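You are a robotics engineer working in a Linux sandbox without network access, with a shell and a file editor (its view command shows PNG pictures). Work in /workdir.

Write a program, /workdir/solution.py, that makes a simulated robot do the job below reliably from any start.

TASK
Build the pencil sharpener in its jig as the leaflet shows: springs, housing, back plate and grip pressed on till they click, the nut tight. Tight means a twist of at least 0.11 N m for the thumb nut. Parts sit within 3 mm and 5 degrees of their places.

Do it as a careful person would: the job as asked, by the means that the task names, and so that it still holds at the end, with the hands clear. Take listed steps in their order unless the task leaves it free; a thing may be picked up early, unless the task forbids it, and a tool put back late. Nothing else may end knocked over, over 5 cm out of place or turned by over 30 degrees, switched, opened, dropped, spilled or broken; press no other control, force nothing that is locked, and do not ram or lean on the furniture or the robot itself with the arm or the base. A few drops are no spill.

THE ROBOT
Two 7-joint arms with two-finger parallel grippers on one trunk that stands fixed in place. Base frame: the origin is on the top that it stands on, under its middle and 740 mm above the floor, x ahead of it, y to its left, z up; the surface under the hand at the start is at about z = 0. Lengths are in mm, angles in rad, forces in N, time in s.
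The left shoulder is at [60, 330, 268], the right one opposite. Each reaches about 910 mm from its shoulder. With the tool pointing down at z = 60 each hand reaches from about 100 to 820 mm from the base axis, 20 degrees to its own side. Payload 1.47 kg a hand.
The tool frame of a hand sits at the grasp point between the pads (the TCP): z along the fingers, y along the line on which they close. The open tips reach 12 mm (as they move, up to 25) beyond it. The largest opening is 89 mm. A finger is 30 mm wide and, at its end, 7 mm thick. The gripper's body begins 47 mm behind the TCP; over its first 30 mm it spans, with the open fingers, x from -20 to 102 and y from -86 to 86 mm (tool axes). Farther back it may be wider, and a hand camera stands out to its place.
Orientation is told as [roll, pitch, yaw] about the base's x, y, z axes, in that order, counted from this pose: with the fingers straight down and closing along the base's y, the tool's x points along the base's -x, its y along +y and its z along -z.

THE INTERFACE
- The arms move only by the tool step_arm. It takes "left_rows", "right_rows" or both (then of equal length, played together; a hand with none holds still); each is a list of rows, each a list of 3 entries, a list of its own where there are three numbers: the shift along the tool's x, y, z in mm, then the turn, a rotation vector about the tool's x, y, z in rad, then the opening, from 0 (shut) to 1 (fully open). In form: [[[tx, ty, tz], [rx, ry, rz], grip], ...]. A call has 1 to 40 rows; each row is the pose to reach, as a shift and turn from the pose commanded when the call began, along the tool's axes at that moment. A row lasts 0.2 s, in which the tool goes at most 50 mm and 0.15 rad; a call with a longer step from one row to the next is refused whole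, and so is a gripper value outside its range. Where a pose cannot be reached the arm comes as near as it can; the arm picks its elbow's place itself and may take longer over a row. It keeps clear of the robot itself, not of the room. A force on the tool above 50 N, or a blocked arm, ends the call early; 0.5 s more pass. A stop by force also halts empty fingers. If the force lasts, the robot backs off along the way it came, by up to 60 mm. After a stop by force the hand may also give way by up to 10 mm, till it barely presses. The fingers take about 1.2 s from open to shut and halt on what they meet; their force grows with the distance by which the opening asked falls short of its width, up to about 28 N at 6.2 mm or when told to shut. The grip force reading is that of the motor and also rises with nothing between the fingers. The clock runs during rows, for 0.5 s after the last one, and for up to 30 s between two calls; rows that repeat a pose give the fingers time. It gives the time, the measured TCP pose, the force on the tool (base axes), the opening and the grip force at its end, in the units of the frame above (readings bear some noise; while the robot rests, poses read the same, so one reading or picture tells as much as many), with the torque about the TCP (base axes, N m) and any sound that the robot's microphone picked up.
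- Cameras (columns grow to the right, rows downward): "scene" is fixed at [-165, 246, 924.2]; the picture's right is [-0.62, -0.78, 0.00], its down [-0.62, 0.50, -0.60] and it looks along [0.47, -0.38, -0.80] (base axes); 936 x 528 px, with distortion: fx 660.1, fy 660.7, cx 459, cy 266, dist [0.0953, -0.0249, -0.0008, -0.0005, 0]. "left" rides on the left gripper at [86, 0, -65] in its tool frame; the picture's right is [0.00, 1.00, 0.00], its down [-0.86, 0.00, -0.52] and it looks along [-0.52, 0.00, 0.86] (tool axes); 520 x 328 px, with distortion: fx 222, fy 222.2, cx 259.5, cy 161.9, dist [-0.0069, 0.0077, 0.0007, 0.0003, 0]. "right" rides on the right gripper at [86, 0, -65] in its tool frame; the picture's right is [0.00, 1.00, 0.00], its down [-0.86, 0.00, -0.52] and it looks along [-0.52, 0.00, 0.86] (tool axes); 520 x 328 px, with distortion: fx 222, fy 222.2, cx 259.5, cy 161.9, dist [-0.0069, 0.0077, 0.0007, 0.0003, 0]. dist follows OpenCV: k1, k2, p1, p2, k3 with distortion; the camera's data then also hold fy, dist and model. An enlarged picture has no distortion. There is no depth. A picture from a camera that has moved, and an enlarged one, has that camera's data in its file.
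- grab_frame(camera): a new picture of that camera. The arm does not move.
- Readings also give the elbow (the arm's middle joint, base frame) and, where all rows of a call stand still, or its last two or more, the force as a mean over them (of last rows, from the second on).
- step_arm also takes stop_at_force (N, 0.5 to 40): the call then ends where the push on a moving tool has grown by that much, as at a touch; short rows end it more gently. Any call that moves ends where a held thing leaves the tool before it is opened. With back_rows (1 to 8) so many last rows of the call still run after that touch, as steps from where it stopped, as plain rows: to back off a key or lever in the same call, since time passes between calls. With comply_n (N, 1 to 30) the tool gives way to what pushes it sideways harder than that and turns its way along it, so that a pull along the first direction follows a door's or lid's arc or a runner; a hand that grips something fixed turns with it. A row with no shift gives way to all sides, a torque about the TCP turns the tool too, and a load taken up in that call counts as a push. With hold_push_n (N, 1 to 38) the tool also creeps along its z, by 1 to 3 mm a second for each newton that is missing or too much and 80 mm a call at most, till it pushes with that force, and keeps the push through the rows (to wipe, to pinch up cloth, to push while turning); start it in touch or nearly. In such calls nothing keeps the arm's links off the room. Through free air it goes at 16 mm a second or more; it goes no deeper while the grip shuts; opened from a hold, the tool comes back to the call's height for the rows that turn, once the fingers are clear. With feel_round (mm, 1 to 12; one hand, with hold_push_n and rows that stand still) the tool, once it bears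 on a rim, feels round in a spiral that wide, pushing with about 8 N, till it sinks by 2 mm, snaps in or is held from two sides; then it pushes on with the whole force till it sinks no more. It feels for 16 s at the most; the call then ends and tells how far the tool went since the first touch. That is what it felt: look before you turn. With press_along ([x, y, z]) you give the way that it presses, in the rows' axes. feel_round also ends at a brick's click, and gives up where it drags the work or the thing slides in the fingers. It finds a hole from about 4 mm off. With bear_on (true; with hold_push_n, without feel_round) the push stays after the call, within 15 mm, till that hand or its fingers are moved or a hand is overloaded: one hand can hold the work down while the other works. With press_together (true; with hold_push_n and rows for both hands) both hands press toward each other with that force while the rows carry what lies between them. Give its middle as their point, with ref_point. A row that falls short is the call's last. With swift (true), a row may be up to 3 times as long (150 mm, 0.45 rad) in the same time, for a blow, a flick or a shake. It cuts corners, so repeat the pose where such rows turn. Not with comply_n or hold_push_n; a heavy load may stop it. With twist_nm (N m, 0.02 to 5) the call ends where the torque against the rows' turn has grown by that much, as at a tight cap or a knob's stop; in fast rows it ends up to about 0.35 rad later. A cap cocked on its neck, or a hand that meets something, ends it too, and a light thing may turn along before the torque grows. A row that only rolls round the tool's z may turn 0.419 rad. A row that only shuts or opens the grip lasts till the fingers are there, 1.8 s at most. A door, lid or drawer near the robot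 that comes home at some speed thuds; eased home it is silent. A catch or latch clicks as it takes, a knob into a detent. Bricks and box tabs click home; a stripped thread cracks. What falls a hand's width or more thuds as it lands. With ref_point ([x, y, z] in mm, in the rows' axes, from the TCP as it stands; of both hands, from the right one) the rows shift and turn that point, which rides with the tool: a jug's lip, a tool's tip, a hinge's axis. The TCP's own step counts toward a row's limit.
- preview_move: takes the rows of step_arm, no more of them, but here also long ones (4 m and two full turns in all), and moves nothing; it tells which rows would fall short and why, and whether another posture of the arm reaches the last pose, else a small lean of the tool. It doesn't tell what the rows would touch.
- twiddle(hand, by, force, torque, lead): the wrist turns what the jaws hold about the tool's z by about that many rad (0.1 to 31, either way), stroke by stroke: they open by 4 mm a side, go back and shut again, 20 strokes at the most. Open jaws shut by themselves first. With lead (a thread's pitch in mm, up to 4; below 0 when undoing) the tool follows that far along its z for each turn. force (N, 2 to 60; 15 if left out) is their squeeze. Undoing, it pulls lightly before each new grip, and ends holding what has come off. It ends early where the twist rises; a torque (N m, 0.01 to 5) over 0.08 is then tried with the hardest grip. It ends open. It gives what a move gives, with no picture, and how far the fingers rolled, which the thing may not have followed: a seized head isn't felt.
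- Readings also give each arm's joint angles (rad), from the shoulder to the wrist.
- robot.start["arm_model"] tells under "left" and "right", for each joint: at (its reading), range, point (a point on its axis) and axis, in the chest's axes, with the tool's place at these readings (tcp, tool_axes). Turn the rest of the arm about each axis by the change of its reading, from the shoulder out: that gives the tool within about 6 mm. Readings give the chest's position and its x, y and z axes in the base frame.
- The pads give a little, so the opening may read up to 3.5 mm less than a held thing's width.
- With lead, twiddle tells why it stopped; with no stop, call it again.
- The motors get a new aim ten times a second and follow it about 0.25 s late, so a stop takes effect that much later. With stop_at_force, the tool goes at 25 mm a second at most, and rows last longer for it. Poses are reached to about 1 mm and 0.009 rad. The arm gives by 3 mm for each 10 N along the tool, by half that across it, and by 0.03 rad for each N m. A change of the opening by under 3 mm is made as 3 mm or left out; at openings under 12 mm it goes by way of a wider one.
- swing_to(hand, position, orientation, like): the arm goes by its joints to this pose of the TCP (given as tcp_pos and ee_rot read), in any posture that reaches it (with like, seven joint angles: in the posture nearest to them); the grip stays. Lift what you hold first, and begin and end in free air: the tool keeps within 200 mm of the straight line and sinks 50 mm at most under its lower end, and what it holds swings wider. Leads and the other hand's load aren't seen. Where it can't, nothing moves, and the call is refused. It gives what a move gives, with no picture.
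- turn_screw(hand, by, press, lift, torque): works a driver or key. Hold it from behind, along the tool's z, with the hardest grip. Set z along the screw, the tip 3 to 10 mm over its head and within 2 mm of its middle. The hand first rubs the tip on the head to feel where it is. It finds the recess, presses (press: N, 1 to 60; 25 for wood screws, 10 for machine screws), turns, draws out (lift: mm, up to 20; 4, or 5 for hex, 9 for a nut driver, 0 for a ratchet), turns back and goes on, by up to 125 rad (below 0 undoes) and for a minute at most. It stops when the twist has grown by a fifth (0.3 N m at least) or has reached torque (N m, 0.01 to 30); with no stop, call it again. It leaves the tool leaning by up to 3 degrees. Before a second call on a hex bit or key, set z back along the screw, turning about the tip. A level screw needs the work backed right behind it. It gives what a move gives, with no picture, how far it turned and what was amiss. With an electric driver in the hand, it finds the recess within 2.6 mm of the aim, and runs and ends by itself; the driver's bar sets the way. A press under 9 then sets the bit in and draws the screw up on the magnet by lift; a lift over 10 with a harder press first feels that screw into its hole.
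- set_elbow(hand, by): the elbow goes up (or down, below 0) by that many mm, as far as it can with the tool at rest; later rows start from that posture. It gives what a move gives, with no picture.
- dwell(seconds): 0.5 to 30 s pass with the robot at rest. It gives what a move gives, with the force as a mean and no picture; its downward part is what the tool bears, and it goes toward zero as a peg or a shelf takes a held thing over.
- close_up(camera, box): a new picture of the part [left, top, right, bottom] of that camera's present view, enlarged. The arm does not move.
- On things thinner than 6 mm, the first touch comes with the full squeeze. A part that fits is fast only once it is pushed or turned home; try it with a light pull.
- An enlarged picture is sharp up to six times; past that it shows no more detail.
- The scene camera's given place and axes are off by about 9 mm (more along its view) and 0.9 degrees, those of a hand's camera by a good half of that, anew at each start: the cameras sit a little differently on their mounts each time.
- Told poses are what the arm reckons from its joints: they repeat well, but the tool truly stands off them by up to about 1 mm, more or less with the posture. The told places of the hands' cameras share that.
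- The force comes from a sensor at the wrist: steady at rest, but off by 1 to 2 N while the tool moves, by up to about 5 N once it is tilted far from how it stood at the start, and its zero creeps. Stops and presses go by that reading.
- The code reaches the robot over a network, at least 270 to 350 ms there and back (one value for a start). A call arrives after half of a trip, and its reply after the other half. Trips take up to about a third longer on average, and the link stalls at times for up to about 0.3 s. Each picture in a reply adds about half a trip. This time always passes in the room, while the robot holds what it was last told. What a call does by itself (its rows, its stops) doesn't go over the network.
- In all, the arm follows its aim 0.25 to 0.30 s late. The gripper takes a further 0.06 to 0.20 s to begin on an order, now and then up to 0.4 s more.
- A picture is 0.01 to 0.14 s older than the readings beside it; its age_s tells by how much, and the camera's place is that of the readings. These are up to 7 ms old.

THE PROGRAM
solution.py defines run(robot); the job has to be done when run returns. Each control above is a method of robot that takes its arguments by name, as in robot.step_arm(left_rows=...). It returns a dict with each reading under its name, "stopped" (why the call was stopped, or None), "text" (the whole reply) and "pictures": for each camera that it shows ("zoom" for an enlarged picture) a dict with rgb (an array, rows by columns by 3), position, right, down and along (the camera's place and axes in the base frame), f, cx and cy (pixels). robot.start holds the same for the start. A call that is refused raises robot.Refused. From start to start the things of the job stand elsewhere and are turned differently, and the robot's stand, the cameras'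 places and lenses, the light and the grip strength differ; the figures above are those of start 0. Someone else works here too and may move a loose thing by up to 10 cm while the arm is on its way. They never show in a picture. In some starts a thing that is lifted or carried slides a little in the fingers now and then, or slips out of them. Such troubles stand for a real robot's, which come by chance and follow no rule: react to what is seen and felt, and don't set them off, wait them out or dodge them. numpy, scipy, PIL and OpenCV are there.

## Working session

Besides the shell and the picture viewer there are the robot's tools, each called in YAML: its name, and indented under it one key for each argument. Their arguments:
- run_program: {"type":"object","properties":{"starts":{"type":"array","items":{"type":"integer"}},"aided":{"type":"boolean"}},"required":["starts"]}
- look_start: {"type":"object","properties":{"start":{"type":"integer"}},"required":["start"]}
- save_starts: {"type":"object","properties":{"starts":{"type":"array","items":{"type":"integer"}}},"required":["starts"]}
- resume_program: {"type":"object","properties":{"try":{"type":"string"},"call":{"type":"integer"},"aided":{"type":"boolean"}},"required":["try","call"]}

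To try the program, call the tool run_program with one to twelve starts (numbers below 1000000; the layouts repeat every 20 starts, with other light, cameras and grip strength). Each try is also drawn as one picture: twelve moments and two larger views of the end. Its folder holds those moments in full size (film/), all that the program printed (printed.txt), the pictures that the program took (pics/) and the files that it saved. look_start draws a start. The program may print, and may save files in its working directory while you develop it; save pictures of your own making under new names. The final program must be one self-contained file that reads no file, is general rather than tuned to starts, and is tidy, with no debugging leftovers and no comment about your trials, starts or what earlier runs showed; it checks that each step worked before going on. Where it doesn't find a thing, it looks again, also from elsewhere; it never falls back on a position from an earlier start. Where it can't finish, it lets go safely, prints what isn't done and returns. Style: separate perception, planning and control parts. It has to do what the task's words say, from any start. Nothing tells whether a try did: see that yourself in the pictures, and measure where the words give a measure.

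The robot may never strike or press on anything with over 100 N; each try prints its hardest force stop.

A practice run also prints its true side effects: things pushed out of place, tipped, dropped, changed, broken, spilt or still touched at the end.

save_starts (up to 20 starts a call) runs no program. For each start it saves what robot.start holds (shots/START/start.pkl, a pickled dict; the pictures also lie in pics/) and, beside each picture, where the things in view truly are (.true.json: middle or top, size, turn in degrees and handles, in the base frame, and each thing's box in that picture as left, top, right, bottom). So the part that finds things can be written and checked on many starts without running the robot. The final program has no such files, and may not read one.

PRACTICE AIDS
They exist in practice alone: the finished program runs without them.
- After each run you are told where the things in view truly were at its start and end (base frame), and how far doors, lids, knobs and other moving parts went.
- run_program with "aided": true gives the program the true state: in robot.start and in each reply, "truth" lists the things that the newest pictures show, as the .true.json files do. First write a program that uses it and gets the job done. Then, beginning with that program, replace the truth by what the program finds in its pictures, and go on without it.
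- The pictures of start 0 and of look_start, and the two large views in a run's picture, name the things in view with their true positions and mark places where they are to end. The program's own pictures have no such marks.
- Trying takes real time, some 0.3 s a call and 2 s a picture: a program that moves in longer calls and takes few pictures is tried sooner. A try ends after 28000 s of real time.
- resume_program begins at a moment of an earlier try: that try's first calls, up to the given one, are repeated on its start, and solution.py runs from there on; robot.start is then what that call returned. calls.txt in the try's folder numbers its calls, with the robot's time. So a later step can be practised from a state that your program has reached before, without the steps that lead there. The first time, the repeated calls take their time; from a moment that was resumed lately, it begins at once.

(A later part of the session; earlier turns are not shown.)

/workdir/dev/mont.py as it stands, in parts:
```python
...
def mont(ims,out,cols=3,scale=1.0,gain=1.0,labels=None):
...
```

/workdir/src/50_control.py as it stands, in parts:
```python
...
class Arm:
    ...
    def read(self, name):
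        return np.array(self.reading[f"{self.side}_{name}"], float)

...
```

```bash
cd /workdir && cat src/40_plan.py src/50_control.py
```

```text
# =============================================================================
# Planning
# =============================================================================

def polar(base, hand):
    """A hand pose about an arm's base: radius, azimuth, height, turn (0 with the camera outermost) and lean."""
    dx, dy = hand[:2, 3] - base
    azimuth, heading = np.arctan2(dy, dx), yaw_of(hand)
    upright = flat(yaw=-heading) @ hand
    return np.array([np.hypot(dx, dy), azimuth, hand[2, 3], wrap(heading - azimuth - np.pi),
                     np.arctan2(-upright[0, 2], upright[2, 2])])


def from_polar(base, radius, azimuth, z, turn=0.0, lean=0.0):
    return flat(*base, 0, azimuth) @ flat(radius, 0, z, np.pi + turn) @ leaning(lean)


def turned(base, pose, turn):
    """An upright hand at that pose's place, with this turn."""
    return from_polar(base, *polar(base, pose)[:3], turn)


class Kinematics:
    """An arm's joints.  The arm is always kept with its elbow straight above the line from its base to its wrist."""

    FREE = [0, 1, 3, 4, 5, 6]
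    SHOULDER, ELBOW, WRIST = 1, 3, 5

    def __init__(self, model, chest):
        self.rest, self.limits = np.array(model["at"]), np.array(model["range"])
        self.points, self.axes = np.add(model["point"], chest), unit(np.array(model["axis"]))
        self.hand = rigid(Rotation.from_matrix(np.transpose(model["tool_axes"]) * TOOL_AXES).as_matrix(), np.add(model["tcp"], chest))
        self.base = self.points[0, :2]

    def chain(self, angles):
        """The hand's pose, and each joint's place and axis."""
        pose, points, axes = np.eye(4), [], []
        for point, axis, turn in zip(self.points, self.axes, Rotation.from_rotvec(self.axes * np.c_[angles - self.rest]).as_matrix()):
            points.append(apply(pose, point))
            axes.append(pose[:3, :3] @ axis)
            pose = pose @ rigid(turn, point - turn @ point)
        return pose @ self.hand, np.array(points), np.array(axes)

    def skeleton(self, angles):
        """Points along the arm from the shoulder to the hand."""
        hand, points, _ = self.chain(angles)
        knots = [*points[[self.SHOULDER, self.ELBOW, self.WRIST]], *apply(hand, [(0, 0, 220), (-30, 0, 60), (0, 0, 30)])]
        return np.vstack([np.linspace(a, b, 8) for a, b in zip(knots, knots[1:])])

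    def solve(self, goal):
        """The joint angles for a hand pose, or None."""
        _, azimuth, _, turn, _ = polar(self.base, goal)
        angles = np.array([azimuth * np.sign(self.axes[0, 2]), 0.0, 0.0, 2.0, 0.0, 1.15, 0.0])
        angles[6] = turn * np.sign(self.chain(angles)[2][6, 2])
        for _ in range(40):
            pose, points, axes = self.chain(angles)
            miss = np.r_[goal[:3, 3] - pose[:3, 3], 300 * to_vector(goal @ inverse(pose))[3:]]
            if np.abs(miss).max() < 0.2:
                angles[[4, 6]] = wrap(angles[[4, 6]])
                inside = (angles > self.limits[:, 0] + 0.02) & (angles < self.limits[:, 1] - 0.02)
                return angles if inside.all() else None
            jacobian = np.c_[np.cross(axes, pose[:3, 3] - points), 300 * axes][self.FREE].T
            step = jacobian.T @ np.linalg.solve(jacobian @ jacobian.T + 100 * np.eye(6), miss)
            angles[self.FREE] += step / max(1.0, 3 * np.abs(step).max())
        return None


class Obstacles:
    """Points that a hand has to keep away from, given in clouds with a margin each."""

    def __init__(self, clouds):
        self.points = np.vstack([points for points, _ in clouds])
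        self.margins = np.concatenate([np.full(len(points), margin) for points, margin in clouds])

    def room(self, boxes, hands):
        """The least distance beyond the margins from a hand, made of these boxes, at any of these poses."""
        boxes = np.array(boxes)
        low, high = boxes[:, [0, 2, 4]], np.c_[boxes[:, [1, 3]], np.full(len(boxes), 290)]
        least = 20.0
        for hand in hands:
            local = apply(inverse(hand), self.points)
            near = np.maximum(low.min(0) - local, local - high.max(0)).max(1) < self.margins + least
            if near.any():
                outside = np.maximum(low - local[near, None], local[near, None] - high).clip(0)
                gaps = np.linalg.norm(outside, axis=2).min(1)
                least = min(least, float((gaps - self.margins[near] - (gaps == 0)).min()))
        return least

    def spare(self, skeleton, radius=55.0):
        """Whether an arm's links between the shoulder and the hand keep clear."""
        tall = self.points[:, 2] > 200
        links = skeleton[8:24]
        return bool((np.linalg.norm(links[:, None] - self.points[tall], axis=2) - self.margins[tall] > radius).all())


@dataclass
class Pick:
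    """A way to take a part; turn is that between the part as it lies and its look-alike that the grasp refers to."""
    arm: "Arm"
    part: Part
    grasp: Grasp
    turn: float
    to_fit: bool
    cost: float

    def hand(self, pose):
        return pose @ flat(yaw=self.turn) @ self.grasp.hand

    def hover(self, pose, above=25.0):
        return shifted(self.hand(pose), dz=max(0.0, self.part.shape.corners[:, 2].max() - self.grasp.tip) + above)


class Planner:
    """Chooses grasps, ways, places to look from and places to set a part down."""

    ROOM_ENDS = np.array([420, 570])
    LEANS = (0.0, 0.15, 0.3, 0.45, 0.6)
    MOST_TURN = 2.85

    def __init__(self, world, builder, helper):
        self.world, self.builder, self.helper = world, builder, helper
        self.refused = []

    def obstacles(self, arm, margin=0.0, without=()):
        other = self.helper if arm is self.builder else self.builder
        clouds = [(apply(pose, shape.tops), margin) for shape, pose in self.world.bodies(*without)]
        clouds += [(apply(pose, shape.tops), 0.0) for shape, pose in self.world.stand]
        return Obstacles(clouds + [(other.skeleton, 70.0)])

    def posture(self, arm, hand):
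        """Joint angles that reach a pose with the elbow and the hand inside the work area, or None."""
        angles = arm.joints.solve(hand)
        if angles is None:
            return None
        places = apply(inverse(self.world.frame), [arm.joints.chain(angles)[1][Kinematics.ELBOW], hand[:3, 3]])
        clear = self.obstacles(arm, without=self.world.poses).spare(arm.joints.skeleton(angles))
        return angles if clear and (places[:, :2] < self.ROOM_ENDS).all() else None

    def reaches(self, arm, hand):
        """Near its base an arm gets a little farther in than its usual posture allows."""
        radius, azimuth, z, turn, lean = polar(arm.base, hand)
        if abs(turn) > self.MOST_TURN or any(arm is who and distance(hand, pose) < 12 and np.trace(hand @ inverse(pose)) > 3.985
                                              for who, pose in self.refused):
            return False
        return self.posture(arm, from_polar(arm.base, radius + (28 if radius < 215 else 0), azimuth, z, turn, lean)) is not None

    def route(self, arm, goal, boxes):
        """The lowest clear way to a pose: straight moves up, swings by the joints, straight moves down.  None if there is none."""
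        obstacles = self.obstacles(arm, 12.0)
        for level in (100, 150, 220, 290) if LEAFLET in self.world.poses else (290,):
            height = level - min(box[4] for box in boxes)
            rise, descent = (self.ramp(arm, pose, height) for pose in (arm.aim, goal))
            first, last = polar(arm.base, rise[-1]), polar(arm.base, descent[-1])
            stops = [from_polar(arm.base, *place) for place in np.linspace(first, last, 2 + int(abs(last[1] - first[1]) / 1.2))]
            postures = [arm.joints.solve(stop) for stop in stops]
            if any(angles is None for angles in postures):
                continue
            passed = [angles for a, b in zip(postures, postures[1:]) for angles in np.linspace(a, b, 14)]
            hands = [arm.joints.chain(angles)[0] for angles in passed] + steps_along(rise, 30, 1) + steps_along(descent, 30, 1)
            if obstacles.room(boxes, hands) > 0 and all(obstacles.spare(arm.joints.skeleton(angles)) for angles in passed[2::2]):
                return rise, stops[1:], descent[::-1] + [goal]
        return None

    @staticmethod
    def ramp(arm, hand, height):
        """From a pose up to where the arm can swing at that height."""
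        radius, azimuth, z, turn, lean = polar(arm.base, hand)
        height, swing_radius = max(z, height), np.clip(radius, 260, 700 - 0.4 * max(z, height))
        lifted = shifted(hand, dz=min(height - z, 40 if radius < 260 else 120))
        return [lifted, from_polar(arm.base, swing_radius, azimuth, height, np.clip(turn, -2.95, 2.95), lean)]

    def options(self, part, pose, to_fit):
        """All ways to take a part: by the builder as it has to be held to be fitted, or else by either arm in any way."""
        turns = np.arange(part.turns) * 2 * np.pi / part.turns
        if to_fit:
            seat = self.world.frame @ part.seat
            usable = [grasp for grasp in part.grasps if self.reaches(self.builder, seat @ grasp.hand)]
            holds = [(self.builder, grasp, 0.8 * rank) for rank, grasp in enumerate(usable[:1] if part.turns > 1 else usable)]
        else:
            own = [*part.handles, *part.grasps] if part.turns == 1 else part.handles or part.grasps[:1]
            holds = [(arm, replace(grasp, lean=lean), 3 * lean + 3 * (arm is self.helper) + 0.7 * (grasp.width < 10))
                     for arm in (self.builder, self.helper) for grasp in own for lean in self.LEANS]
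        picks = [Pick(arm, part, grasp, turn, to_fit, cost) for arm, grasp, cost in holds for turn in turns]
        for pick in picks:
            pick.cost += 0.25 * abs(polar(pick.arm.base, pick.hand(pose))[3])
        return sorted(picks, key=lambda pick: pick.cost)

    def best_pick(self, part, pose, to_fit):
        """The cheapest way to take a part at that pose, a tight one costing more; None if there is none."""
        obstacles = {arm: self.obstacles(arm, without=[part]) for arm in (self.builder, self.helper)}
        itself = Obstacles([(apply(pose, part.shape.tops), 0.0)])
        best = None
        for pick in self.options(part, pose, to_fit):
            if best and pick.cost > best.cost:
                break
            boxes, hands = hand_boxes(pick.grasp.opening), [pick.hand(pose), pick.hover(pose)]
            room = obstacles[pick.arm].room(boxes, hands)
            pick.cost += 0.3 * max(0.0, 8 - room)
            if room > 2 and (not best or pick.cost < best.cost) and itself.room(boxes, hands[:1]) > 1 and self.reaches(pick.arm, hands[0]):
                best = pick
        return best

    def pick(self, part):
        pose = self.world.poses[part]
        return self.best_pick(part, pose, True) or (None if part is SPINDLE else self.best_pick(part, pose, False))

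    def spots(self, pick, held):
        """Hand poses at which to set the held part down so that the builder can take it to fit it, nearest first."""
        arm, part = pick.arm, pick.part
        obstacles = self.obstacles(arm)
        taken = cKDTree(obstacles.points[obstacles.points[:, 2] < 130, :2])
        cells = grid(self.world.table.min(0), self.world.table.max(0), 20)
        radii = np.linalg.norm(cells - self.builder.base, axis=1)
        cells = cells[(Delaunay(self.world.table).find_simplex(cells) >= 0) & (radii > 235) & (radii < 600)]
        room = taken.query(cells)[0]
        costs = np.linalg.norm(cells - arm.aim[:2, 3], axis=1) - 3 * room.clip(0, 40 + part.shape.radius)
        carried = arm.aim @ held
        middle = apply(carried, part.shape.corners).mean(0)[:2]
        for cell in cells[np.argsort(costs)][room[np.argsort(costs)] > 25][:150]:
            for yaw in np.array([0, 1, -1, 2, -2, 3, -3, 4]) * np.pi / 4:
                move = flat(*cell, TABLE_HEIGHT - carried[2, 3], yaw) @ flat(*-middle)
                pose, hand = flat(*(move @ carried)[:3, 3], yaw_of(move @ carried)), move @ arm.aim
                if (taken.query(apply(pose, part.shape.tops)[:, :2])[0].min() > 15
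                        and obstacles.room(hand_boxes(pick.grasp.opening), [hand]) > 8 and self.reaches(arm, hand)):
                    again = self.best_pick(part, pose, True)
                    if again and again.cost < 0.6:
                        yield hand

    def viewpoints(self, cells, wanted):
        """Poses from which the builder's camera sees most of the wanted cells of the table, best first, with what it sees."""
        arm, options = self.builder, []
        focal, centre, _ = arm.lens
        bodies = self.world.stand + self.world.bodies(LEAFLET, *STEPS)
        for radius, azimuth in ((r, a) for r in (290, 400, 520) for a in np.arange(-2.4, 2.5, 0.4)):
            for turn in (-2.4, -1.2, 0.0, 1.2, 2.4):
                hand = from_polar(arm.base, radius, azimuth, Arm.LOOKOUT_HEIGHT, turn)
                if (apply(inverse(self.world.frame), hand[:3, 3]) < (*World.AREA[1] + 50, np.inf)).all():
                    camera = hand @ arm.mount
                    local = apply(inverse(camera), cells)
                    pixels = centre + focal * local[:, :2] / np.maximum(local[:, 2:], 1.0)
                    seen = ((pixels > (15, 15)) & (pixels < (505, 225))).all(1) & (np.linalg.norm(local, axis=1) < 640)
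                    seen[seen] = ~hidden(cells[seen], camera[:3, 3], bodies)
                    options.append((hand, seen))
        return [option for option in sorted(options, key=lambda option: -wanted[option[1]].sum())]


# =============================================================================
# Control
# =============================================================================

class Setback(Exception):
    """Something went wrong in a step, which is then begun again."""


class Stuck(Exception):
    """A step can't be done."""


class Arm:
    """One arm with its gripper and camera.  It keeps count of the pose last commanded, as rows start from that."""

    ROW_SHIFT, ROW_TURN, ROWS = 45.0, 0.14, 40
    LOOKOUT_HEIGHT = 330.0

    def __init__(self, robot, side):
        self.robot, self.side = robot, side
        self.reading = robot.start
        self.joints = Kinematics(robot.start["arm_model"][side], robot.start["chest position"])
        self.base = self.joints.base
        self.aim, self.grip = self.pose, 1.0
        picture = robot.start["pictures"][side]
        self.told_mount = inverse(self.pose) @ rigid(camera_axes(picture), picture["position"])
        self.mount, self.calibrated = self.told_mount, False
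        self.lens = picture["f"], np.array([picture["cx"], picture["cy"]]), np.array(picture["rgb"].shape[1::-1])
        self.load_width = None
        self.sounds = []

    def read(self, name):
        return np.array(self.reading[f"{self.side}_{name}"], float)

    @property
    def pose(self):
        return rigid(Rotation.from_euler("xyz", self.read("ee_rot")).as_matrix(), self.read("tcp_pos"))

    @property
    def opening(self):
        return float(self.read("grip_width"))

    @property
    def skeleton(self):
        return self.joints.skeleton(self.read("joint angles"))

    def call(self, control, **arguments):
        """Orders a move; returns why it was stopped, or None."""
        try:
            self.reading = getattr(self.robot, control)(**arguments)
        except self.robot.Refused as refusal:
            raise Setback(f"the {self.side} arm refused a move: {refusal}") from refusal
        if self.reading.get("heard"):
            self.sounds.append(self.reading["heard"])
        return self.reading["stopped"]

    def check_load(self):
        if self.load_width is not None and self.opening < self.load_width - 3.5:
            self.load_width = None
            raise Setback("the part slipped out of the fingers")

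    def rows(self, poses):
        steps = [to_vector(inverse(self.aim) @ pose) for pose in poses]
        return {f"{self.side}_rows": [[(TOOL_AXES * s[:3]).tolist(), (TOOL_AXES * s[3:]).tolist(), self.grip] for s in steps]}

    def can_follow(self, poses):
        """Whether the joints, and the robot's own body, let the hand pass through these poses."""
        path = steps_along([self.aim, *poses], self.ROW_SHIFT, self.ROW_TURN)[:self.ROWS]
        return "every row is in reach" in self.robot.preview_move(**self.rows(path))["text"]

    def follow(self, poses, stride=ROW_SHIFT, **options):
        """Moves through the poses in straight lines; returns why the move ended early, or None."""
        path = steps_along([self.aim, *poses], stride, self.ROW_TURN)
        for first in range(0, len(path), self.ROWS):
            part = path[first:first + self.ROWS]
            stopped = self.call("step_arm", **self.rows(part), **options)
            if not stopped and distance(self.pose, part[-1]) > 15:
                stopped = "the arm fell short"
            self.aim = nearest_on([self.aim, *part], self.pose) if stopped else part[-1]
            self.check_load()
            if stopped:
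                return stopped
        return None

    def go(self, poses, **options):
        """A move that has to get through."""
        stopped = self.follow(poses, **options)
        if stopped:
            raise Setback(f"a move of the {self.side} arm ended early: {stopped}")

    def swing(self, goal):
        """Goes by the joints, into the posture with the elbow straight above the line from the base to the hand."""
        like = self.joints.solve(goal)
        stopped = self.call("swing_to", hand=self.side, position=goal[:3, 3].tolist(), like=None if like is None else like.tolist(),
                            orientation=Rotation.from_matrix(goal[:3, :3]).as_euler("xyz").tolist())
        self.aim = self.pose if stopped else goal
        self.check_load()
        if stopped:
            raise Setback(f"a swing of the {self.side} arm ended early: {stopped}")

    def arrive(self, goal, wiggle=0.025):
        """Comes to the pose from a little above and aside in yaw, since very small steps are not made."""
        for _ in range(3):
            stopped = self.follow([goal @ flat(0, 0, 3.5, wiggle), goal], stop_at_force=6)
            miss = to_vector(inverse(goal) @ self.pose)
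            if stopped or (np.hypot(*miss[:2]) < 0.3 and np.abs(miss[3:]).max() < 0.006):
                break
            self.aim = self.pose

    def open_to(self, width):
        self.grip, self.load_width = float(np.clip(width / FULL_OPENING, 0, 1)), None
        self.call("step_arm", **self.rows([self.aim]))

    def press(self, most=30.0, step=3.0):
        """Pushes straight down till there is a click, and eases off; tells whether it clicked.

        The arm bends outwards as it pushes, so the aim leans inwards to match.
        """
        start, rest, heard = self.pose, self.read("ft_force"), len(self.sounds)
        outward = unit(start[:2, 3] - self.base)
        for _ in range(9):
            force = self.read("ft_force") - rest
            if "snap" in self.sounds[heard:] or force[2] > most:
                break
            drift = self.pose[:2, 3] - start[:2, 3] - 0.15 * force[:2]
            self.follow([shifted(self.aim, *(-0.25 * step * outward - 0.7 * drift), -step)] * 2)
        self.follow([shifted(start, dz=self.pose[2, 3] - start[2, 3] - 0.5)])
        return "snap" in self.sounds[heard:]

    def roll(self, angle, **options):
        """Shuts the fingers and turns about the hand's axis, anticlockwise as seen from above."""
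        self.grip = 0.0
        rolled = [self.aim @ flat(yaw=share) for share in np.linspace(0, angle, 2 + int(abs(angle) / 0.4))[1:]]
        rows = [[[0, 0, 0], [0, 0, -share], 0.0] for share in np.r_[np.zeros(7), np.linspace(0, angle, len(rolled) + 1)[1:]].tolist()]
        stopped = self.call("step_arm", **{f"{self.side}_rows": rows}, **options)
        self.aim = self.pose
        return stopped

    def twiddle(self, angle, lead, torque):
        stopped = self.call("twiddle", hand=self.side, by=angle, lead=lead, torque=torque)
        self.aim, self.grip = self.pose, self.opening / FULL_OPENING
        return stopped

    def picture(self, box):
        picture = self.robot.close_up(camera=self.side, box=[float(v) for v in box])["pictures"]["zoom"]
        hand = rigid(camera_axes(picture) @ self.told_mount[:3, :3].T, self.read("tcp_pos"))
        return View(picture, hand, self.mount, self.opening)

    def picture_of(self, points, margin=4.0):
        """The largest picture that holds these points."""
        focal, centre, size = self.lens
        local = apply(inverse(self.pose @ self.mount), points)
        pixels = (centre + focal * local[:, :2] / np.maximum(local[:, 2:], 1.0)).clip(0, size)
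        low, high = pixels.min(0) - margin, pixels.max(0) + margin
        span = size * np.clip(((high - low) / size).max(), 1 / 6, 1)
        corner = ((low + high - span) / 2).clip(0, size - span)
        return self.picture([*corner, *(corner + span)])

    def whole_picture(self):
        return self.picture([0, 0, *self.lens[2]])

    def panorama(self):
        """Enlarged pictures of all that lies above the fingers in the camera's view."""
        return [self.picture([left, top, left + 200, top + 126]) for top in (0, 114) for left in (0, 160, 320)]


def camera_axes(picture):
    return Rotation.from_matrix(np.c_[picture["right"], picture["down"], picture["along"]]).as_matrix()


def nearest_on(path, pose):
    """The pose on the path that lies nearest to the given one."""
    options = []
    for a, b in zip(path, path[1:]):
        run = b[:3, 3] - a[:3, 3]
        options.append(between(a, b, np.clip((pose[:3, 3] - a[:3, 3]) @ run / (run @ run + 1e-9), 0, 1)))
    return min(options, key=lambda option: np.linalg.norm(to_vector(inverse(option) @ pose) * [1, 1, 1, 30, 30, 30]))
```

```bash
cd /workdir && cat dev/d_survey.py dev/d_mech.py dev/d_run.py dev/d_common.py dev/off.py dev/lay.py dev/maps.py dev/t5.py dev/mont.py
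```

```text
class Count:
    def __init__(s,r): s.r=r; s.start=r.start; s.Refused=r.Refused; s.truth={}; s.note(r.start)
    def note(s,rep):
        for t in rep.get('truth',[]): s.truth[t['name']+(str(np.round(t['centre'])) if 'spring' in t['name'] else '')]=t
    def __getattr__(s,k):
        def f(**a):
            rep=getattr(s.r,k)(**a); s.note(rep); return rep
        return f
def run(robot):
    robot=Count(robot); R,L=Arm(robot,'right'),Arm(robot,'left'); W=World([R.base,L.base]); P=Planner(W,R,L); out=dict(stations=[],told=R.told_mount)
    def travel(a,g,o):
        t=time.time(); r=P.route(a,g,hand_boxes(a.opening)+hand_boxes(o))
        if r is None: print('no route',pv(g)); return False
        a.go(r[0]); a.grip=o/88.8
        for p in r[1]: a.swing(p)
        a.go(r[2][-1:] if distance(r[2][0],g)<1 else r[2]); print('travel',pv(g),len(r[1]),a.reading['time_s'],a.read('joint angles'),round(time.time()-t,1)); return True
    try:
        travel(L,from_polar(L.base,260,0,600),0)
        travel(R,flat(300,0,330,np.pi),0); R.open_to(0)
        V=R.panorama(); out['stations'].append([vdump(v) for v in V]); t=time.time()
        F=search(V,JIG.shape,1,np.array([0,-400]),np.array([520,400]),W.stand); print(time.time()-t,[(pv(k.pose),round(k.score,2)) for k in F]); J=flat(*F[0].pose[:2,3],.4,yaw_of(F[0].pose)); W.put(JIG,J)
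        cells=apply(J,at_height(grid(*World.AREA,25),0)); wanted=np.exp(-np.linalg.norm(cells-J[:3,3],axis=1)/400)
        def cover(V):
            for v in V: wanted[v.sample(v.free_of(W.stand),cells)>.5]*=.05
        cover(V)
        travel(R,J@flat(-20,0,330),0); v=R.whole_picture(); out['leaflet']=vdump(v); t=time.time()
        f=find_leaflet(v,J); print('leaflet',pv(f.pose),f.score,time.time()-t,robot.truth.get('leaflet')); W.put(LEAFLET,f.pose); cv2.imwrite('leaflet.png',overlay(v,[(LEAFLET.shape,f.pose)]))
        C=[]
        for g in [J@flat(-21,side,160,np.pi) for side in (130,-130)]+[turned(R.base,J@flat(-21,0,160),t) for t in (-2.3,-.75,.8,2.35)]:
            if travel(R,g,88.8): C.append(R.picture_of(apply(J,JIG.shape.corners)))
        out['cal']=[vdump(v) for v in C]
        f,R.mount=calibrate(C,JIG.shape,flat(*J[:2,3],.4,yaw_of(J)),R.mount); print('cal',pv(f.pose),f.score,pv(inverse(R.told_mount)@R.mount)); out['mount']=R.mount; out['jig']=f.pose; W.put(JIG,f.pose)
        for k in range(3):
            t=time.time(); opts=P.viewpoints(cells,wanted); print('vp',time.time()-t,wanted.sum())
            for g,seen in opts:
                try:
                    if P.reaches(R,g) and travel(R,g,0): break
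                except Setback as e: print(pv(g),e)
            V=R.panorama(); out['stations'].append([vdump(v) for v in V]); cover(V)
        if 0:
            travel(R,flat(300,0,330,np.pi),60)
            for z in (15,60,120):
              for h in (np.pi,np.pi/2,-np.pi/2,0):
                for y in (0,-60):
                    ok=[x for x in range(60,240,10) if R.can_follow([flat(300,y,z,h),flat(x,y,z,h)])] if z==15 and y==0 else []
                    if ok: print('trunk',z,round(h,2),y,min(ok),[round(P.obstacles(R,without=list(W.poses)).room(hand_boxes(60),[flat(x,y,z,h)]),1) for x in (min(ok),min(ok)-10)])
            print(robot.preview_move(**R.rows([flat(300,0,15,np.pi),flat(60,0,15,np.pi)]))['text'])
    finally:
        out['truth']=robot.truth; pickle.dump(out,open('a.pkl','wb'))
ALL=[JIG,BLOCK]+STEPS; BY={p.name:p for p in ALL}
class Count:
    def __init__(s,r,n): s.r=r; s.n=n; s.start=r.start; s.Refused=r.Refused; s.truth={}; s.note(r.start)
    def note(s,rep):
        for t in rep.get('truth',[]): s.truth[t['name']+(str(np.round(t['centre'])) if 'spring' in t['name'] else '')]=t
    def __getattr__(s,k):
        def f(**a):
            s.n+=1; rep=getattr(s.r,k)(**a); s.note(rep); s.last=rep
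            ex={q:v for q,v in rep.items() if not q.startswith(('left','right','chest','stopped')) and q not in('text','time_s','pictures','truth','stopped')}
            if k=='twiddle' and not rep.get('stopped'): ex={}
            if rep.get('stopped') or any(ex.values()): print('   #',s.n,k,str(rep.get('stopped')).replace('the force on the tool changed by as much as was asked; the commanded pose now lies on the row','touch')[:160],ex)
            return rep
        return f
def from_truth(t,dyaw=0,off=0,z=0): return flat(*t['centre'][:2],z+.4,np.radians(t['yaw'])+dyaw)@flat(off)
def state(R): return 'z %.2f F %s w %.1f'%(R.pose[2,3],R.read('ft_force'),R.opening)
class M:
    def __init__(s,robot,S=None):
        s.r=robot; s.k=0
        if S is None: s.L,s.R=Arm(robot,'left'),Arm(robot,'right'); s.P={}; s.done=[]; s.kin={'kin'+n[0].upper():(robot.start['arm_model'][n],robot.start['chest position']) for n in('left','right')}
        else:
            for n in 'LR':
                a=Arm.__new__(Arm); a.__dict__.update(S[n]); a.robot=robot; a.joints=Kinematics(*S['kin'+n]); setattr(s,n,a)
            s.P={BY[n]:p for n,p in S['P'].items()}; s.done=[BY[n] for n in S['done']]; s.kin={k:S[k] for k in('kinL','kinR')}; s.held=S.get('held'); s.g=Grasp(**S['g']) if S.get('g') else None
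    def save(s,tag):
        s.R.reading=s.r.dwell(seconds=.5)
        S={n:{k:v for k,v in getattr(s,n).__dict__.items() if k not in('robot','joints')} for n in 'LR'}; S.update(s.kin)
        S.update(P={p.name:v for p,v in s.P.items()},done=[p.name for p in s.done],n=s.r.n,held=getattr(s,'held',None),g=s.g.__dict__ if getattr(s,'g',None) else None)
        pickle.dump(S,open('st_%.1f.pkl'%s.R.reading['time_s'],'wb')); print('== saved',tag,'call',s.r.n,'t',s.R.reading['time_s'])
    def shot(s,tag,views,bodies,others=()):
        for v in views:
            s.k+=1; cv2.imwrite(f'o{s.k:03d}_{tag}.png'.replace(' ','_'),overlay(v,bodies,others))
        pickle.dump(dict(views=[vdump(v) for v in views],P={p.name:v for p,v in s.P.items()},poses=[b[1] for b in bodies]),open(f'v{s.k:03d}_{tag}.pkl'.replace(' ','_'),'wb'))
    def setup(s):
        L,R=s.L,s.R; T=s.r.truth
        for a in (L,R):
            p=polar(a.base,a.aim); p[0]-=40; p[2]=400; a.follow([from_polar(a.base,*p)])
        L.swing(from_polar(L.base,220,-.3,620)); R.swing(flat(300,-60,330,np.pi))
        J=flat(296,-119,.4,0); C=[]
        for side,turn in ((130,-.75),(-130,-.75),(0,-2.3),(0,-.75),(0,.8),(0,2.35)):
            p=polar(R.base,J@flat(-21,side,150)); R.swing(from_polar(R.base,*p[:3],turn)); print(R.read('joint angles'),pv(inverse(R.aim)@R.pose))
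            C.append(R.picture_of(apply(J,JIG.shape.edges[0])))
        pickle.dump([vdump(v) for v in C],open('cal.pkl','wb'))
        f,R.mount=calibrate(C,JIG.shape,J,R.mount); print(pv(f.pose),f.score,pv(inverse(R.told_mount)@R.mount))
        P=s.P; P[JIG]=f.pose; P[BLOCK]=from_truth(T['pegged block'])
        for p,o in PEGS.items(): P[p]=P[BLOCK]@o
        h=np.pi/2
        for p,n,a,o in [(CHUCK,'chuck',h,-8.5),(FRONT,'front plate',h,26),(BUSH,'bush',0,0),(DRAWER,'clear drawer',h,0),(RING,'ring gear',h,0),(HOUSING,'housing',h,26),(BACK,'back plate',h,26),(COLLAR,'collar',0,0),(CRANK,'crank',h,21.5),(GRIP,'crank grip',0,0)]: P[p]=from_truth(T[n],a,o)
        P[NUT]=flat(127,-483,.4)
        s.save('setup')
    def others(s,*ex): return [(p.shape,v) for p,v in s.P.items() if p not in ex]
    def near(s,pose,*ex): return [b for b in s.others(*ex) if np.linalg.norm(b[1][:2,3]-pose[:2,3])<180]
    def go(s,G,z=200):
        R=s.R
        if R.aim[2,3]<z-1: R.follow([shifted(R.aim,dz=z-R.aim[2,3])])
        R.swing(shifted(G,dz=max(0,z-G[2,3])))
    def pick(s,part,gi=None):
        R=s.R; P=s.P; J=P[JIG]
        opts=[(abs(polar(R.base,P[part]@flat(yaw=a)@g.hand())[3])+.5*abs(polar(R.base,J@part.seat@g.hand())[3]),a,i) for i,g in enumerate(part.grasps) for a in np.arange(part.turns)*2*np.pi/part.turns if gi in(None,i)]
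        if part in PEGS and part.turns>1: opts=[o for o in opts if abs(wrap(yaw_of(P[part]@flat(yaw=o[1])@part.grasps[o[2]].hand())-yaw_of(P[BLOCK]),np.pi))<.14]
        _,a,i=min(opts); g=s.g=part.grasps[i]; P[part]=P[part]@flat(yaw=a); top=part.shape.edges[0][:,2].max()
        rnd=part.turns==ROUND
        s.go(P[part]@g.hand()); R.open_to(min(g.width+14,88.8)); R.follow([shifted(P[part]@g.hand(),dz=max(top-g.tip,0)+25)])
        v=[R.picture_of(apply(P[part],part.shape.edges[0]),12)]
        z=P[part][2,3]-(0.4 if part not in PEGS else P[BLOCK][2,3]+PEGS[part][2,3])
        F=search(v,part.shape,P[part][:2,3]-130,P[part][:2,3]+130,P[part][2,3],part.turns,s.near(P[part],part),3) if part not in PEGS else []
        f=refine(v,part.shape,P[part],(3,3,.2,1e-4,1e-4,1e-4 if rnd else .05),s.near(P[part],part),(2.5,1.5,.8,.4,.2,.2))
        print(part.name,'look',pv(inverse(P[part])@f.pose),round(f.score,2),[(pv(inverse(P[part])@k.pose),round(k.score,2)) for k in F[:2]])
        if F and F[0].score>f.score+.2:
            f=refine(v,part.shape,F[0].pose if not rnd else flat(*F[0].pose[:3,3],yaw_of(P[part])),(1,1,.2,1e-4,1e-4,1e-4 if rnd else .05),s.near(P[part],part))
        P[part]=f.pose; s.shot(part.name+' look',v,[(part.shape,f.pose)],s.near(f.pose,part))
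        if f.score<.3: raise Stuck('not seen')
        H=P[part]@g.hand(); R.follow([shifted(H,dz=max(top-g.tip,0)+8)]); R.follow([H],stop_at_force=6)
        print(' at grasp',pv(inverse(H)@R.pose),state(R))
        R.open_to(0); R.follow([R.aim]); v=[R.picture_of(apply(P[part],part.shape.edges[0]))]
        f=refine(v,part.shape,P[part],(1,1,.1,1e-4,1e-4,1e-4 if rnd else .03),s.near(P[part],part))
        s.held=inverse(v[0].hand)@f.pose; print(' shut',state(R),'in hand',pv(s.held@g.hand()),round(f.score,2)); s.shot(part.name+' shut',v,[(part.shape,f.pose)],s.near(f.pose,part))
        del P[part]
        R.follow([shifted(R.aim,dz=30)],stride=10); print(' lifted',state(R))
    def rejig(s,V,extra):
        P=s.P; rel={p:inverse(P[JIG])@P[p] for p in s.done}; whole=joined([(JIG.shape,flat())]+[(p.shape,r) for p,r in rel.items() if p is not SPINDLE])
        f=refine(V,whole,P[JIG],(.7,.7,.3,1e-4,1e-4,.003),extra+([(SPINDLE.shape,P[SPINDLE])] if SPINDLE in rel else []),(.8,.4,.2,.2)); print('   jig',pv(inverse(P[JIG])@f.pose),round(f.score,2),f.points)
        P[JIG]=flat(*f.pose[:3,3],yaw_of(f.pose))
        for p,r in rel.items(): P[p]=P[JIG]@r
    def refit(s,base,V,extra):
        P=s.P; oth=extra+[(p.shape,P[p]) for p in [JIG]+s.done if p is not base]
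        if base is SPINDLE: f=max((refine(V,base.shape,P[base]@flat(yaw=a),(.4,.4,.05,.015,.015,.1),oth,(1.2,.8,.4,.2,.15),pivot=P[base]@flat(z=10)) for a in(0,-.25,.25)),key=lambda f:f.score)
        else: f=refine(V,base.shape,P[base],(.5,.5,.05,1e-4,1e-4,1e-4 if base.turns==ROUND else .03),oth,(.8,.4,.2,.2))
        print('   base',base.name,pv(inverse(P[JIG]@base.seat)@f.pose),round(f.score,2),f.points,'top',apply(inverse(P[JIG])@f.pose,[0,0,72])[:2] if base is SPINDLE else ''); P[base]=f.pose
    def line_up(s,part,h):
        R=s.R; P=s.P; base=part.base; rnd=part.turns==ROUND
        def target():
            T=P[base]@inverse(base.seat)@part.seat; N=P[JIG]@part.seat
            if part is BACK and h>20: T[:2,3]=apply(P[SPINDLE],[0,0,72])[:2]
            elif base is SPINDLE and part is not ROLLER: T[:2,3]=apply(P[SPINDLE],[0,0,72 if part is not NUT else 84])[:2]
            return flat(*T[:2,3],N[2,3],yaw_of(N if rnd or base.turns==ROUND else T))
        def hand(T): return flat(*(T[:3,3]-flat(yaw=yaw_of(T@inverse(s.held)))[:3,:3]@s.held[:3,3]),yaw_of(T@inverse(s.held)))
        G=hand(shifted(target(),dz=h))@flat({NUT:12,CRANK:8}.get(part,0))
        if R.aim[2,3]-G[2,3]>30 and h==part.halts[0]: R.follow([shifted(G,dz=10)])
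        if h!=part.halts[0]: R.follow([shifted(R.aim,dz=G[2,3]-R.aim[2,3])],stop_at_force=5); print('   down to halt',pv(inverse(G)@R.pose),state(R))
        R.follow([G],stop_at_force=5)
        mine=R.pose@s.held
        V=[R.picture_of(apply(P[JIG],JIG.shape.edges[0])),R.picture_of(np.r_[apply(mine,part.shape.edges[0]),apply(target(),part.shape.edges[0])],2)]
        f=refine(V,part.shape,mine,(1,1,.2,.003,.01,1e-4 if rnd else .02),[(p.shape,P[p]) for p in [JIG]+s.done]); mine=f.pose
        new=inverse(V[0].hand)@mine; print(' halt',h,'held change',pv(inverse(s.held)@new),round(f.score,2),f.points); s.held=new
        s.rejig(V,[(part.shape,mine)])
        if base is not JIG: s.refit(base,V,[(part.shape,mine)])
        s.shot(part.name+' halt',V,[(part.shape,mine)]+[(p.shape,P[p]) for p in [JIG]+s.done])
        s.T=target(); G=hand(shifted(s.T,dz=h))
        n=s.r.n; R.arrive(G,wiggle=.025 if h>20 or rnd else 0); print('   arrive',s.r.n-n,pv(inverse(G)@R.pose)); s.G=shifted(G,dz=-h)
    def carry(s,part):
        s.go(s.P[JIG]@part.seat@inverse(s.held),z=150+s.held[2,3]*-1+10)
        for h in part.halts: s.line_up(part,h)
    def lower(s,d=-2.,force=5):
        R=s.R; R.follow([shifted(s.G,dz=d)],stop_at_force=force); print('   lower: above seat',pv(inverse(s.G)@R.pose),state(R))
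    def press(s,limit=30,step=3.):
        R=s.R; p0=R.pose; f0=R.read('ft_force'); out=unit(p0[:2,3]-R.base); heard=False
        for i in range(9):
            F=R.read('ft_force')-f0; drift=R.pose[:2,3]-p0[:2,3]-.15*F[:2]
            R.follow([shifted(R.aim,*(-.25*step*out-.7*drift),-step)]*2); print('   push',pv(inverse(s.G)@R.pose),state(R))
            if R.reading.get('heard') or R.read('ft_force')[2]-f0[2]>limit: heard=R.reading.get('heard'); break
        R.follow([shifted(p0,dz=R.pose[2,3]-p0[2,3]-.5)]); print('   eased',pv(inverse(s.G)@R.pose),state(R)); return heard
    def release(s,part,gap=5):
        R=s.R; P=s.P; P[part]=R.pose@s.held; s.done.append(part)
        R.open_to(s.g.width+gap); R.follow([shifted(R.aim,dz=45)],stride=15); s.check(part)
    def check(s,part):
        R=s.R; P=s.P; rel=inverse(P[JIG])@P[part]; P[part]=P[JIG]@flat(*rel[:2,3],part.seat[2,3],yaw_of(rel))
        V=[R.picture_of(apply(P[part],part.shape.edges[0]))]
        if SPINDLE in s.done: V.append(R.picture_of(apply(P[SPINDLE],[(0,0,50),(0,0,84)]),12))
        f=refine(V,part.shape,P[part],(1,1,.5,.005,.005,1e-4 if part.turns==ROUND else .03),s.near(P[part],part))
        print(' placed',pv(inverse(P[JIG]@part.seat)@f.pose),round(f.score,2),f.points,[(k,t['centre'],t['yaw'],t.get('tilt')) for k,t in s.r.truth.items() if (part.name.split()[0] in k or k=='spindle') and abs(t['centre'][1]+120)<60][-2:])
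        s.refit(part,V,[])
        if SPINDLE in s.done and part is not SPINDLE: s.refit(SPINDLE,V,[])
        s.shot(part.name+' placed',V,[(p.shape,P[p]) for p in s.done[-1:]+[SPINDLE]*(SPINDLE in s.done[:-1])],s.near(P[part],part,SPINDLE))
def start(robot):
    t=robot.start['time_s']
    if t==0: m=M(Count(robot,0)); m.setup(); return m
    import glob
    S=pickle.load(open(sorted(glob.glob('/workdir/runs/*/st_%.1f.pkl'%t))[-1],'rb')); return M(Count(robot,S['n']),S)
def insert(m,part,d):
    R=m.R
    for k,(dx,dy) in enumerate([(0,0),(.8,0),(-.8,0),(0,.8),(0,-.8)]):
        if k: R.follow([shifted(R.aim,dz=2)]); R.arrive(shifted(m.G,dx,dy,R.pose[2,3]-m.G[2,3]),wiggle=0)
        R.follow([shifted(m.G,dx,dy,d)],stop_at_force=5); print('   lower: above seat',pv(inverse(m.G)@R.pose),state(R))
        h=R.pose[2,3]-m.G[2,3]
        if h<max(d,0)+(3.2 if part.clicks else 1.5): return True
        if k==0: m.shot(part.name+' jam',[R.picture_of(apply(m.T,part.shape.edges[0]),20)],[])
    return False
def tr(m):
    v=m.R.picture([130,60,390,224]); m.shot('nut',[v],[])
    print('     ',[(k,t['centre'],t['yaw']) for k,t in m.r.truth.items() if k in('crank','thumb nut','spindle')])

def fetch(m,part,lean,r):
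    R=m.R; P=m.P; g=part.grasps[0]; p=polar(R.base,P[part]@g.hand()); p[2]+=0; 
    H=from_polar(R.base,*p[:3],0,lean)@flat(0,0,0); H=shifted(H,*(-unit(P[part][:2,3]-R.base)*22*np.sin(lean)))
    far=polar(R.base,H); far[0]=r; F=from_polar(R.base,*far)
    m.go(from_polar(R.base,r,far[1],200),200); R.open_to(g.width+16)
    R.follow([shifted(F,dz=60),shifted(H,dz=40),H],stop_at_force=6); print('fetch',pv(inverse(H)@R.pose),R.read('joint angles'),R.reading['text'][:200])
    R.open_to(0); print(state(R)); R.follow([shifted(H,dz=30),shifted(F,dz=30)]); R.follow([shifted(F,dz=-1)],stop_at_force=3); R.open_to(g.width+16)
    P[part]=shifted(P[part],*(F[:2,3]-H[:2,3])); R.follow([shifted(F,dz=60),from_polar(R.base,r,far[1],120)])




def run(robot):
    m=start(robot); R=m.R; L=m.L; P=m.P
    def T(tag=''): 
        r=m.r.close_up(camera='right',box=[100,20,420,222]); d={t['name']:t for t in r['truth']}; y=lambda n:d[n]['yaw'] if n in d else np.nan
        print(tag,'crank',y('crank'),'sp-cr',wrap(y('spindle')-y('crank'),360),'nut-sp',wrap(y('thumb nut')-y('spindle'),360),[(d[n]['centre'],d[n].get('tilt')) for n in('crank','thumb nut') if n in d])
    if CRANK not in m.done:
        P[CRANK]=flat(219,-442,.4,np.radians(52))@flat(21.5)
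        part=CRANK
        m.pick(part); m.carry(part)
        if not insert(m,part,-2): m.save(part.name+' jam'); return
        m.release(part,5)
        part=NUT; fetch(m,part,.2,250); m.pick(part); m.carry(part); m.lower(3,3)
        m.save('nut on')
        if R.pose[2,3]-m.G[2,3]>7: return
    J=P[JIG]; c=apply(R.pose@m.held,[0,0,0]); az=polar(R.base,flat(*c)); H=lambda turn,dz=0: from_polar(R.base,az[0],az[1],J[2,3]+113+finger_reach(24)+dz,turn)
    R.open_to(34); R.swing(H(2.6)); T()
    t0=time.time()
    for k,push in enumerate([8,4,6,6,6,6,6,6,6]):
        rows=[[[0,0,0],[0,0,0],0.]]*7+[[[0,0,0],[0,0,.4*j],0.] for j in range(1,14)]
        R.reading=rep=m.r.step_arm(right_rows=rows,twist_nm=.06,hold_push_n=push); R.aim=R.pose
        print(k,state(R),R.read('ft_torque'),round(polar(R.base,R.pose)[3],2),R.read('joint angles'),rep['time_s'],round(time.time()-t0))
        R.open_to(34); R.swing(H(2.6)); T()
        if rep['stopped']: break
    m.save('run down')
import pickle,time,os
np.set_printoptions(suppress=True,linewidth=170,precision=3)
def overlay(v,bodies,others=(),gain=1.3):
    im=np.clip(v.rgb[:,:,::-1]*gain,0,255).astype(np.uint8).copy()
    for i,(sh,po) in enumerate(bodies):
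        tr=EdgeTrace(v,sh,po,list(others)+[b for j,b in enumerate(bodies) if j!=i],1.)
        q=tr.match(np.zeros(len(tr.index)),max(1.,.25*tr.scale))[2] if len(tr.index) else []
        for (x,y),k in zip(tr.pixels,q): cv2.circle(im,(int(x*8),int(y*8)),5,(0,255,0) if k>.3 else (0,0,255),-1,cv2.LINE_AA,3)
    return im
def pv(p):
    v=to_vector(p); return '[%.2f %.2f %.2f | %.3f %.3f %.3f]'%tuple(v)
def vdump(v): return dict(rgb=v.rgb,f=v.focal,cx=v.centre[0],cy=v.centre[1],hand=v.hand,opening=v.opening,mount=inverse(v.hand)@v.pose)
def vload(d): return View(d,d['hand'],d['mount'],d['opening'])
import glob,sys
for f in sorted(glob.glob('/workdir/src/[0-9]*.py')): exec(open(f).read())
exec(open('/workdir/dev/d_common.py').read())
sys.path.insert(0,'/workdir/dev'); from mont import mont
import json,glob,numpy as np,pickle
def layout(s):
    d={}
    for f in sorted(glob.glob(f'/workdir/shots/{s}/pics/*.true.json')):
        for t in json.load(open(f))['things']:
            n=t['name']
            if n=='feed spring':
                n='spring0' if 'spring0' not in d or d['spring0']['centre']==t['centre'] else 'spring1'
            d[n]=t
    return d
if __name__=='__main__':
    for s in range(20):
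        d=layout(s); o=[]
        for n,t in d.items():
            c=np.array(t['centre'][:2]); r=np.linalg.norm(c-[60,-330]); l=np.linalg.norm(c-[60,330]); p=np.linalg.norm(c)
            if r<215 or l<215 or p<160: o.append(f"{n}({c[0]:.0f},{c[1]:.0f}) "+(f"R{r:.0f}" if r<215 else '')+(f"L{l:.0f}" if l<215 else '')+(f" P{p:.0f}" if p<160 else ''))
        print(s,len(d),'; '.join(o))
    st=pickle.load(open('/workdir/shots/0/start.pkl','rb')); print(st['arm_model']['right']); print([k for k in st])
import sys,cv2,numpy as np; sys.path.insert(0,'/workdir/dev'); import lay; from mont import mont
def px(p,s=.42): return (int(250-p[1]*s),int(300-p[0]*s))
ims=[]
for s in range(20):
    im=np.full((380,560,3),255,np.uint8)
    for b,r in (((60,-330),63),((60,330),63),((0,0),55)): cv2.circle(im,px(b),int(r*.42),(90,90,90),-1)
    for r in (215,720): cv2.circle(im,px((60,-330)),int(r*.42),(200,200,255),1)
    for n,t in lay.layout(s).items():
        box=cv2.boxPoints(((t['centre'][0],t['centre'][1]),(t['size'][0],t['size'][1]),t['yaw']))
        cv2.polylines(im,[np.array([px(p) for p in box])],True,(0,0,0) if n!='leaflet' else (255,0,0),1)
        if 'spring' not in n and n not in('spindle','fluted roller'): cv2.putText(im,n.split()[-1 if n in('clear drawer','crank grip','thumb nut') else 0][:4],px(t['centre']),0,.3,(0,0,200),1)
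    ims.append(im)
mont(ims[:9],'pics/m1.png',3); mont(ims[9:18],'pics/m2.png',3,labels=range(9,18)); mont(ims[18:],'pics/m3.png',3,labels=[18,19])
exec(open('/workdir/dev/off.py').read())
W=World([np.array([60,-330]),np.array([60,330])]); ims=[]
for s in (3,4,13,2,15,7):
    p=pickle.load(open(f'shots/{s}/start.pkl','rb'))['pictures']['scene']; Rm=np.c_[p['right'],p['down'],p['along']]; K=np.array([[p['f'],0,p['cx']],[0,p['fy'],p['cy']],[0,0,1.]])
    def pr(X): return cv2.projectPoints((np.asarray(X,float)-p['position'])@Rm,np.zeros(3),np.zeros(3),K,np.array(p['dist']))[0][:,0]
    c=pr([[10,0,90]])[0]; k=np.linalg.norm(np.array(p['position'])-[0,0,60])/330
    M=np.array([[k,0,280-k*c[0]],[0,k,230-k*c[1]]]); im=cv2.warpAffine(np.clip(p['rgb'][:,:,::-1]*1.7,0,255).astype(np.uint8),M,(560,460),flags=cv2.INTER_CUBIC)
    for sh,po in W.stand:
        for q in sh.prisms:
            if q.high<400: cv2.polylines(im,[cv2.convexHull((pr(apply(po,q.corners))@M[:,:2].T+M[:,2]).astype(np.int32))],True,(0,255,0),1)
    ims.append(im)
mont(ims,'pics/a.png',3)
import sys,cv2,numpy as np,glob
def mont(ims,out,cols=3,scale=1.0,gain=1.0,labels=None):
    h=max(i.shape[0] for i in ims); w=max(i.shape[1] for i in ims)
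    L=[]
    for k,i in enumerate(ims):
        c=np.zeros((h,w,3),np.uint8); c[:i.shape[0],:i.shape[1]]=np.clip(i*gain,0,255)
        if scale!=1: c=cv2.resize(c,None,fx=scale,fy=scale,interpolation=cv2.INTER_AREA if scale<1 else cv2.INTER_CUBIC)
        cv2.putText(c,str(labels[k]) if labels else str(k),(3,14),0,.45,(0,255,255),1)
        L.append(c)
    while len(L)%cols: L.append(np.zeros_like(L[0]))
    cv2.imwrite(out,np.vstack([np.hstack(L[i:i+cols]) for i in range(0,len(L),cols)]))
if __name__=='__main__':
    out=sys.argv[1]; cols=int(sys.argv[2]); sc=float(sys.argv[3]); f=sys.argv[4:]
    mont([cv2.imread(x) for x in f],out,cols,sc,labels=[x.split('/')[-1][:-4] for x in f])
```

```bash
cd /workdir && cat > dev/t6.py <<'E'
exec(open('/workdir/dev/off.py').read())
d=pickle.load(open('runs/031_start7/a.pkl','rb'))
print(d.keys()); 
for k,t in d['truth'].items(): print(k,t)
mont([t['rgb'][:,:,::-1] for t in d['stations'][1]],'pics/a.png',3,gain=1.2)
print(d['stations'][1][0]['rgb'].shape)
E
python dev/t6.py; cat shots/0/pics/*scene.true.json | head -c 1500; ls shots/0/pics
```

```text
dict_keys(['stations', 'told', 'leaflet', 'cal', 'mount', 'jig', 'truth'])
chuck {'name': 'chuck', 'centre': [137.0, 16.0, 23.0], 'size': [46.0, 63.0, 46.0], 'yaw': -72.0, 'tilt': 0, 'foot_top_z': [0.0, 46.0]}
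front plate {'name': 'front plate', 'centre': [135.0, 215.0, 29.0], 'size': [58.0, 112.0, 58.0], 'yaw': -78.0, 'tilt': 0, 'foot_top_z': [0.0, 58.0]}
bush {'name': 'bush', 'centre': [284.0, -141.0, 7.0], 'size': [16.0, 16.0, 14.0], 'yaw': -81.0, 'tilt': 0, 'foot_top_z': [0.0, 14.0]}
spindle {'name': 'spindle', 'centre': [403.0, -212.0, 44.0], 'size': [23.0, 16.0, 84.0], 'yaw': -113.0, 'tilt': 0, 'foot_top_z': [2.0, 86.0]}
fluted roller {'name': 'fluted roller', 'centre': [383.0, -260.0, 26.0], 'size': [12.0, 12.0, 28.0], 'yaw': -113.0, 'tilt': 0, 'foot_top_z': [12.0, 40.0]}
ring gear {'name': 'ring gear', 'centre': [71.0, -223.0, 4.0], 'size': [56.0, 42.0, 8.0], 'yaw': -74.0, 'tilt': 0, 'foot_top_z': [0.0, 8.0]}
clear drawer {'name': 'clear drawer', 'centre': [67.0, 123.0, 27.0], 'size': [46.0, 42.0, 54.0], 'yaw': -119.0, 'tilt': 0, 'foot_top_z': [0.0, 54.0]}
collar {'name': 'collar', 'centre': [222.0, -189.0, 4.0], 'size': [18.0, 18.0, 8.0], 'yaw': -129.0, 'tilt': 0, 'foot_top_z': [0.0, 8.0]}
crank {'name': 'crank', 'centre': [250.0, -253.0, 12.0], 'size': [61.0, 18.0, 24.0], 'yaw': -117.0, 'tilt': 0, 'foot_top_z': [0.0, 24.0]}
feed spring[ 366. -301.   27.] {'name': 'feed spring', 'centre': [366.0, -301.0, 27.0], 'size': [11.0, 11.0, 29.0], 'yaw': -113.0, 'tilt': 0, 'foot_top_z': [12.0, 41.0]}
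feed spring[ 348. -343.   27.] {'name': 'feed spring', 'centre': [348.0, -343.0, 27.0], 'size': [11.0, 11.0, 29.0], 'yaw': -113.0, 'tilt': 0, 'foot_top_z': [12.0, 41.0]}
housing {'name': 'housing', 'centre': [331.0, 302.0, 26.0], 'size': [58.0, 112.0, 52.0], 'yaw': -78.0, 'tilt': 0, 'foot_top_z': [0.0, 52.0]}
back plate {'name': 'back plate', 'centre': [293.0, 131.0, 6.0], 'size': [58.0, 112.0, 11.0], 'yaw': 1.0, 'tilt': 0, 'foot_top_z': [0.0, 11.0]}
crank grip {'name': 'crank grip', 'centre': [139.0, -388.0, 13.0], 'size': [17.0, 17.0, 25.0], 'yaw': -95.0, 'tilt': 0, 'foot_top_z': [0.0, 25.0]}
pegged block {'name': 'pegged block', 'centre': [377.0, -273.0, 12.0], 'size': [200.0, 50.0, 24.0], 'yaw': -113.0, 'tilt': 0, 'foot_top_z': [0.0, 24.0]}
leaflet {'name': 'leaflet', 'centre': [558.0, 30.0, 133.0], 'size': [420.0, 193.0, 265.0], 'yaw': -90.0, 'tilt': 0, 'foot_top_z': [0.0, 265.0]}
thumb nut {'name': 'thumb nut', 'centre': [74.0, -403.0, 7.0], 'size': [24.0, 24.0, 13.0], 'yaw': -100.0, 'tilt': 0, 'foot_top_z': [0.0, 13.0]}
(327, 520, 3)
{"time_s": 0.0, "things": [{"name": "chuck", "centre": [200.0, -7.0, 23.0], "size": [46.0, 63.0, 46.0], "yaw": -58.0, "tilt": 0, "foot_top_z": [0.0, 46.0], "box": [408, 384, 454, 423]}, {"name": "front plate", "centre": [379.0, 164.0, 29.0], "size": [58.0, 112.0, 58.0], "yaw": -106.0, "tilt": 0, "foot_top_z": [0.0, 58.0], "box": [245, 337, 300, 422]}, {"name": "bush", "centre": [273.0, -282.0, 7.0], "size": [16.0, 16.0, 14.0], "yaw": -95.0, "tilt": 0, "foot_top_z": [0.0, 14.0], "box": [528, 273, 538, 285]}, {"name": "spindle", "centre": [336.0, -254.0, 44.0], "size": [23.0, 16.0, 84.0], "yaw": -87.0, "tilt": 0, "foot_top_z": [2.0, 86.0], "box": [491, 236, 504, 268]}, {"name": "fluted roller", "centre": [338.0, -306.0, 26.0], "size": [12.0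, 12.0, 28.0], "yaw": -87.0, "tilt": 0, "foot_top_z": [12.0, 40.0], "box": [515, 235, 523, 250]}, {"name": "ring gear", "centre": [260.0, -343.0, 4.0], "size": [56.0, 42.0, 8.0], "yaw": -83.0, "tilt": 0, "foot_top_z": [0.0, 8.0], "box": [551, 257, 577, 279]}, {"name": "clear drawer", "centre": [203.0, 78.0, 27.0], "size": [46.0, 42.0, 54.0], "yaw": -80.0, "tilt": 0, "foot_top_z": [0.0, 54.0], "box": [358, 400, 404, 456]}, {"name": "collar", "centre": [144.0, -174.0, 4.0], "size": [18.0, 18.0, 8.0], "yaw": -107.0, "tilt": 0, "foot_top_z": [0.0, 8.0], "box": [531, 361, 544, 374]}, {"name": "crank", "centre": [219.0, -442.0, 12.0], "size": [61.0, 18.0, 24.0], "yaw": -128.0, "tilt": 0, "foot_top_z": [0.0, 24.0], "box": [603, 250, 634, 260]}, {"na000_left.json
000_left.png
000_left.true.json
000_right.json
000_right.png
000_right.true.json
000_scene.json
000_scene.png
000_scene.true.json
```

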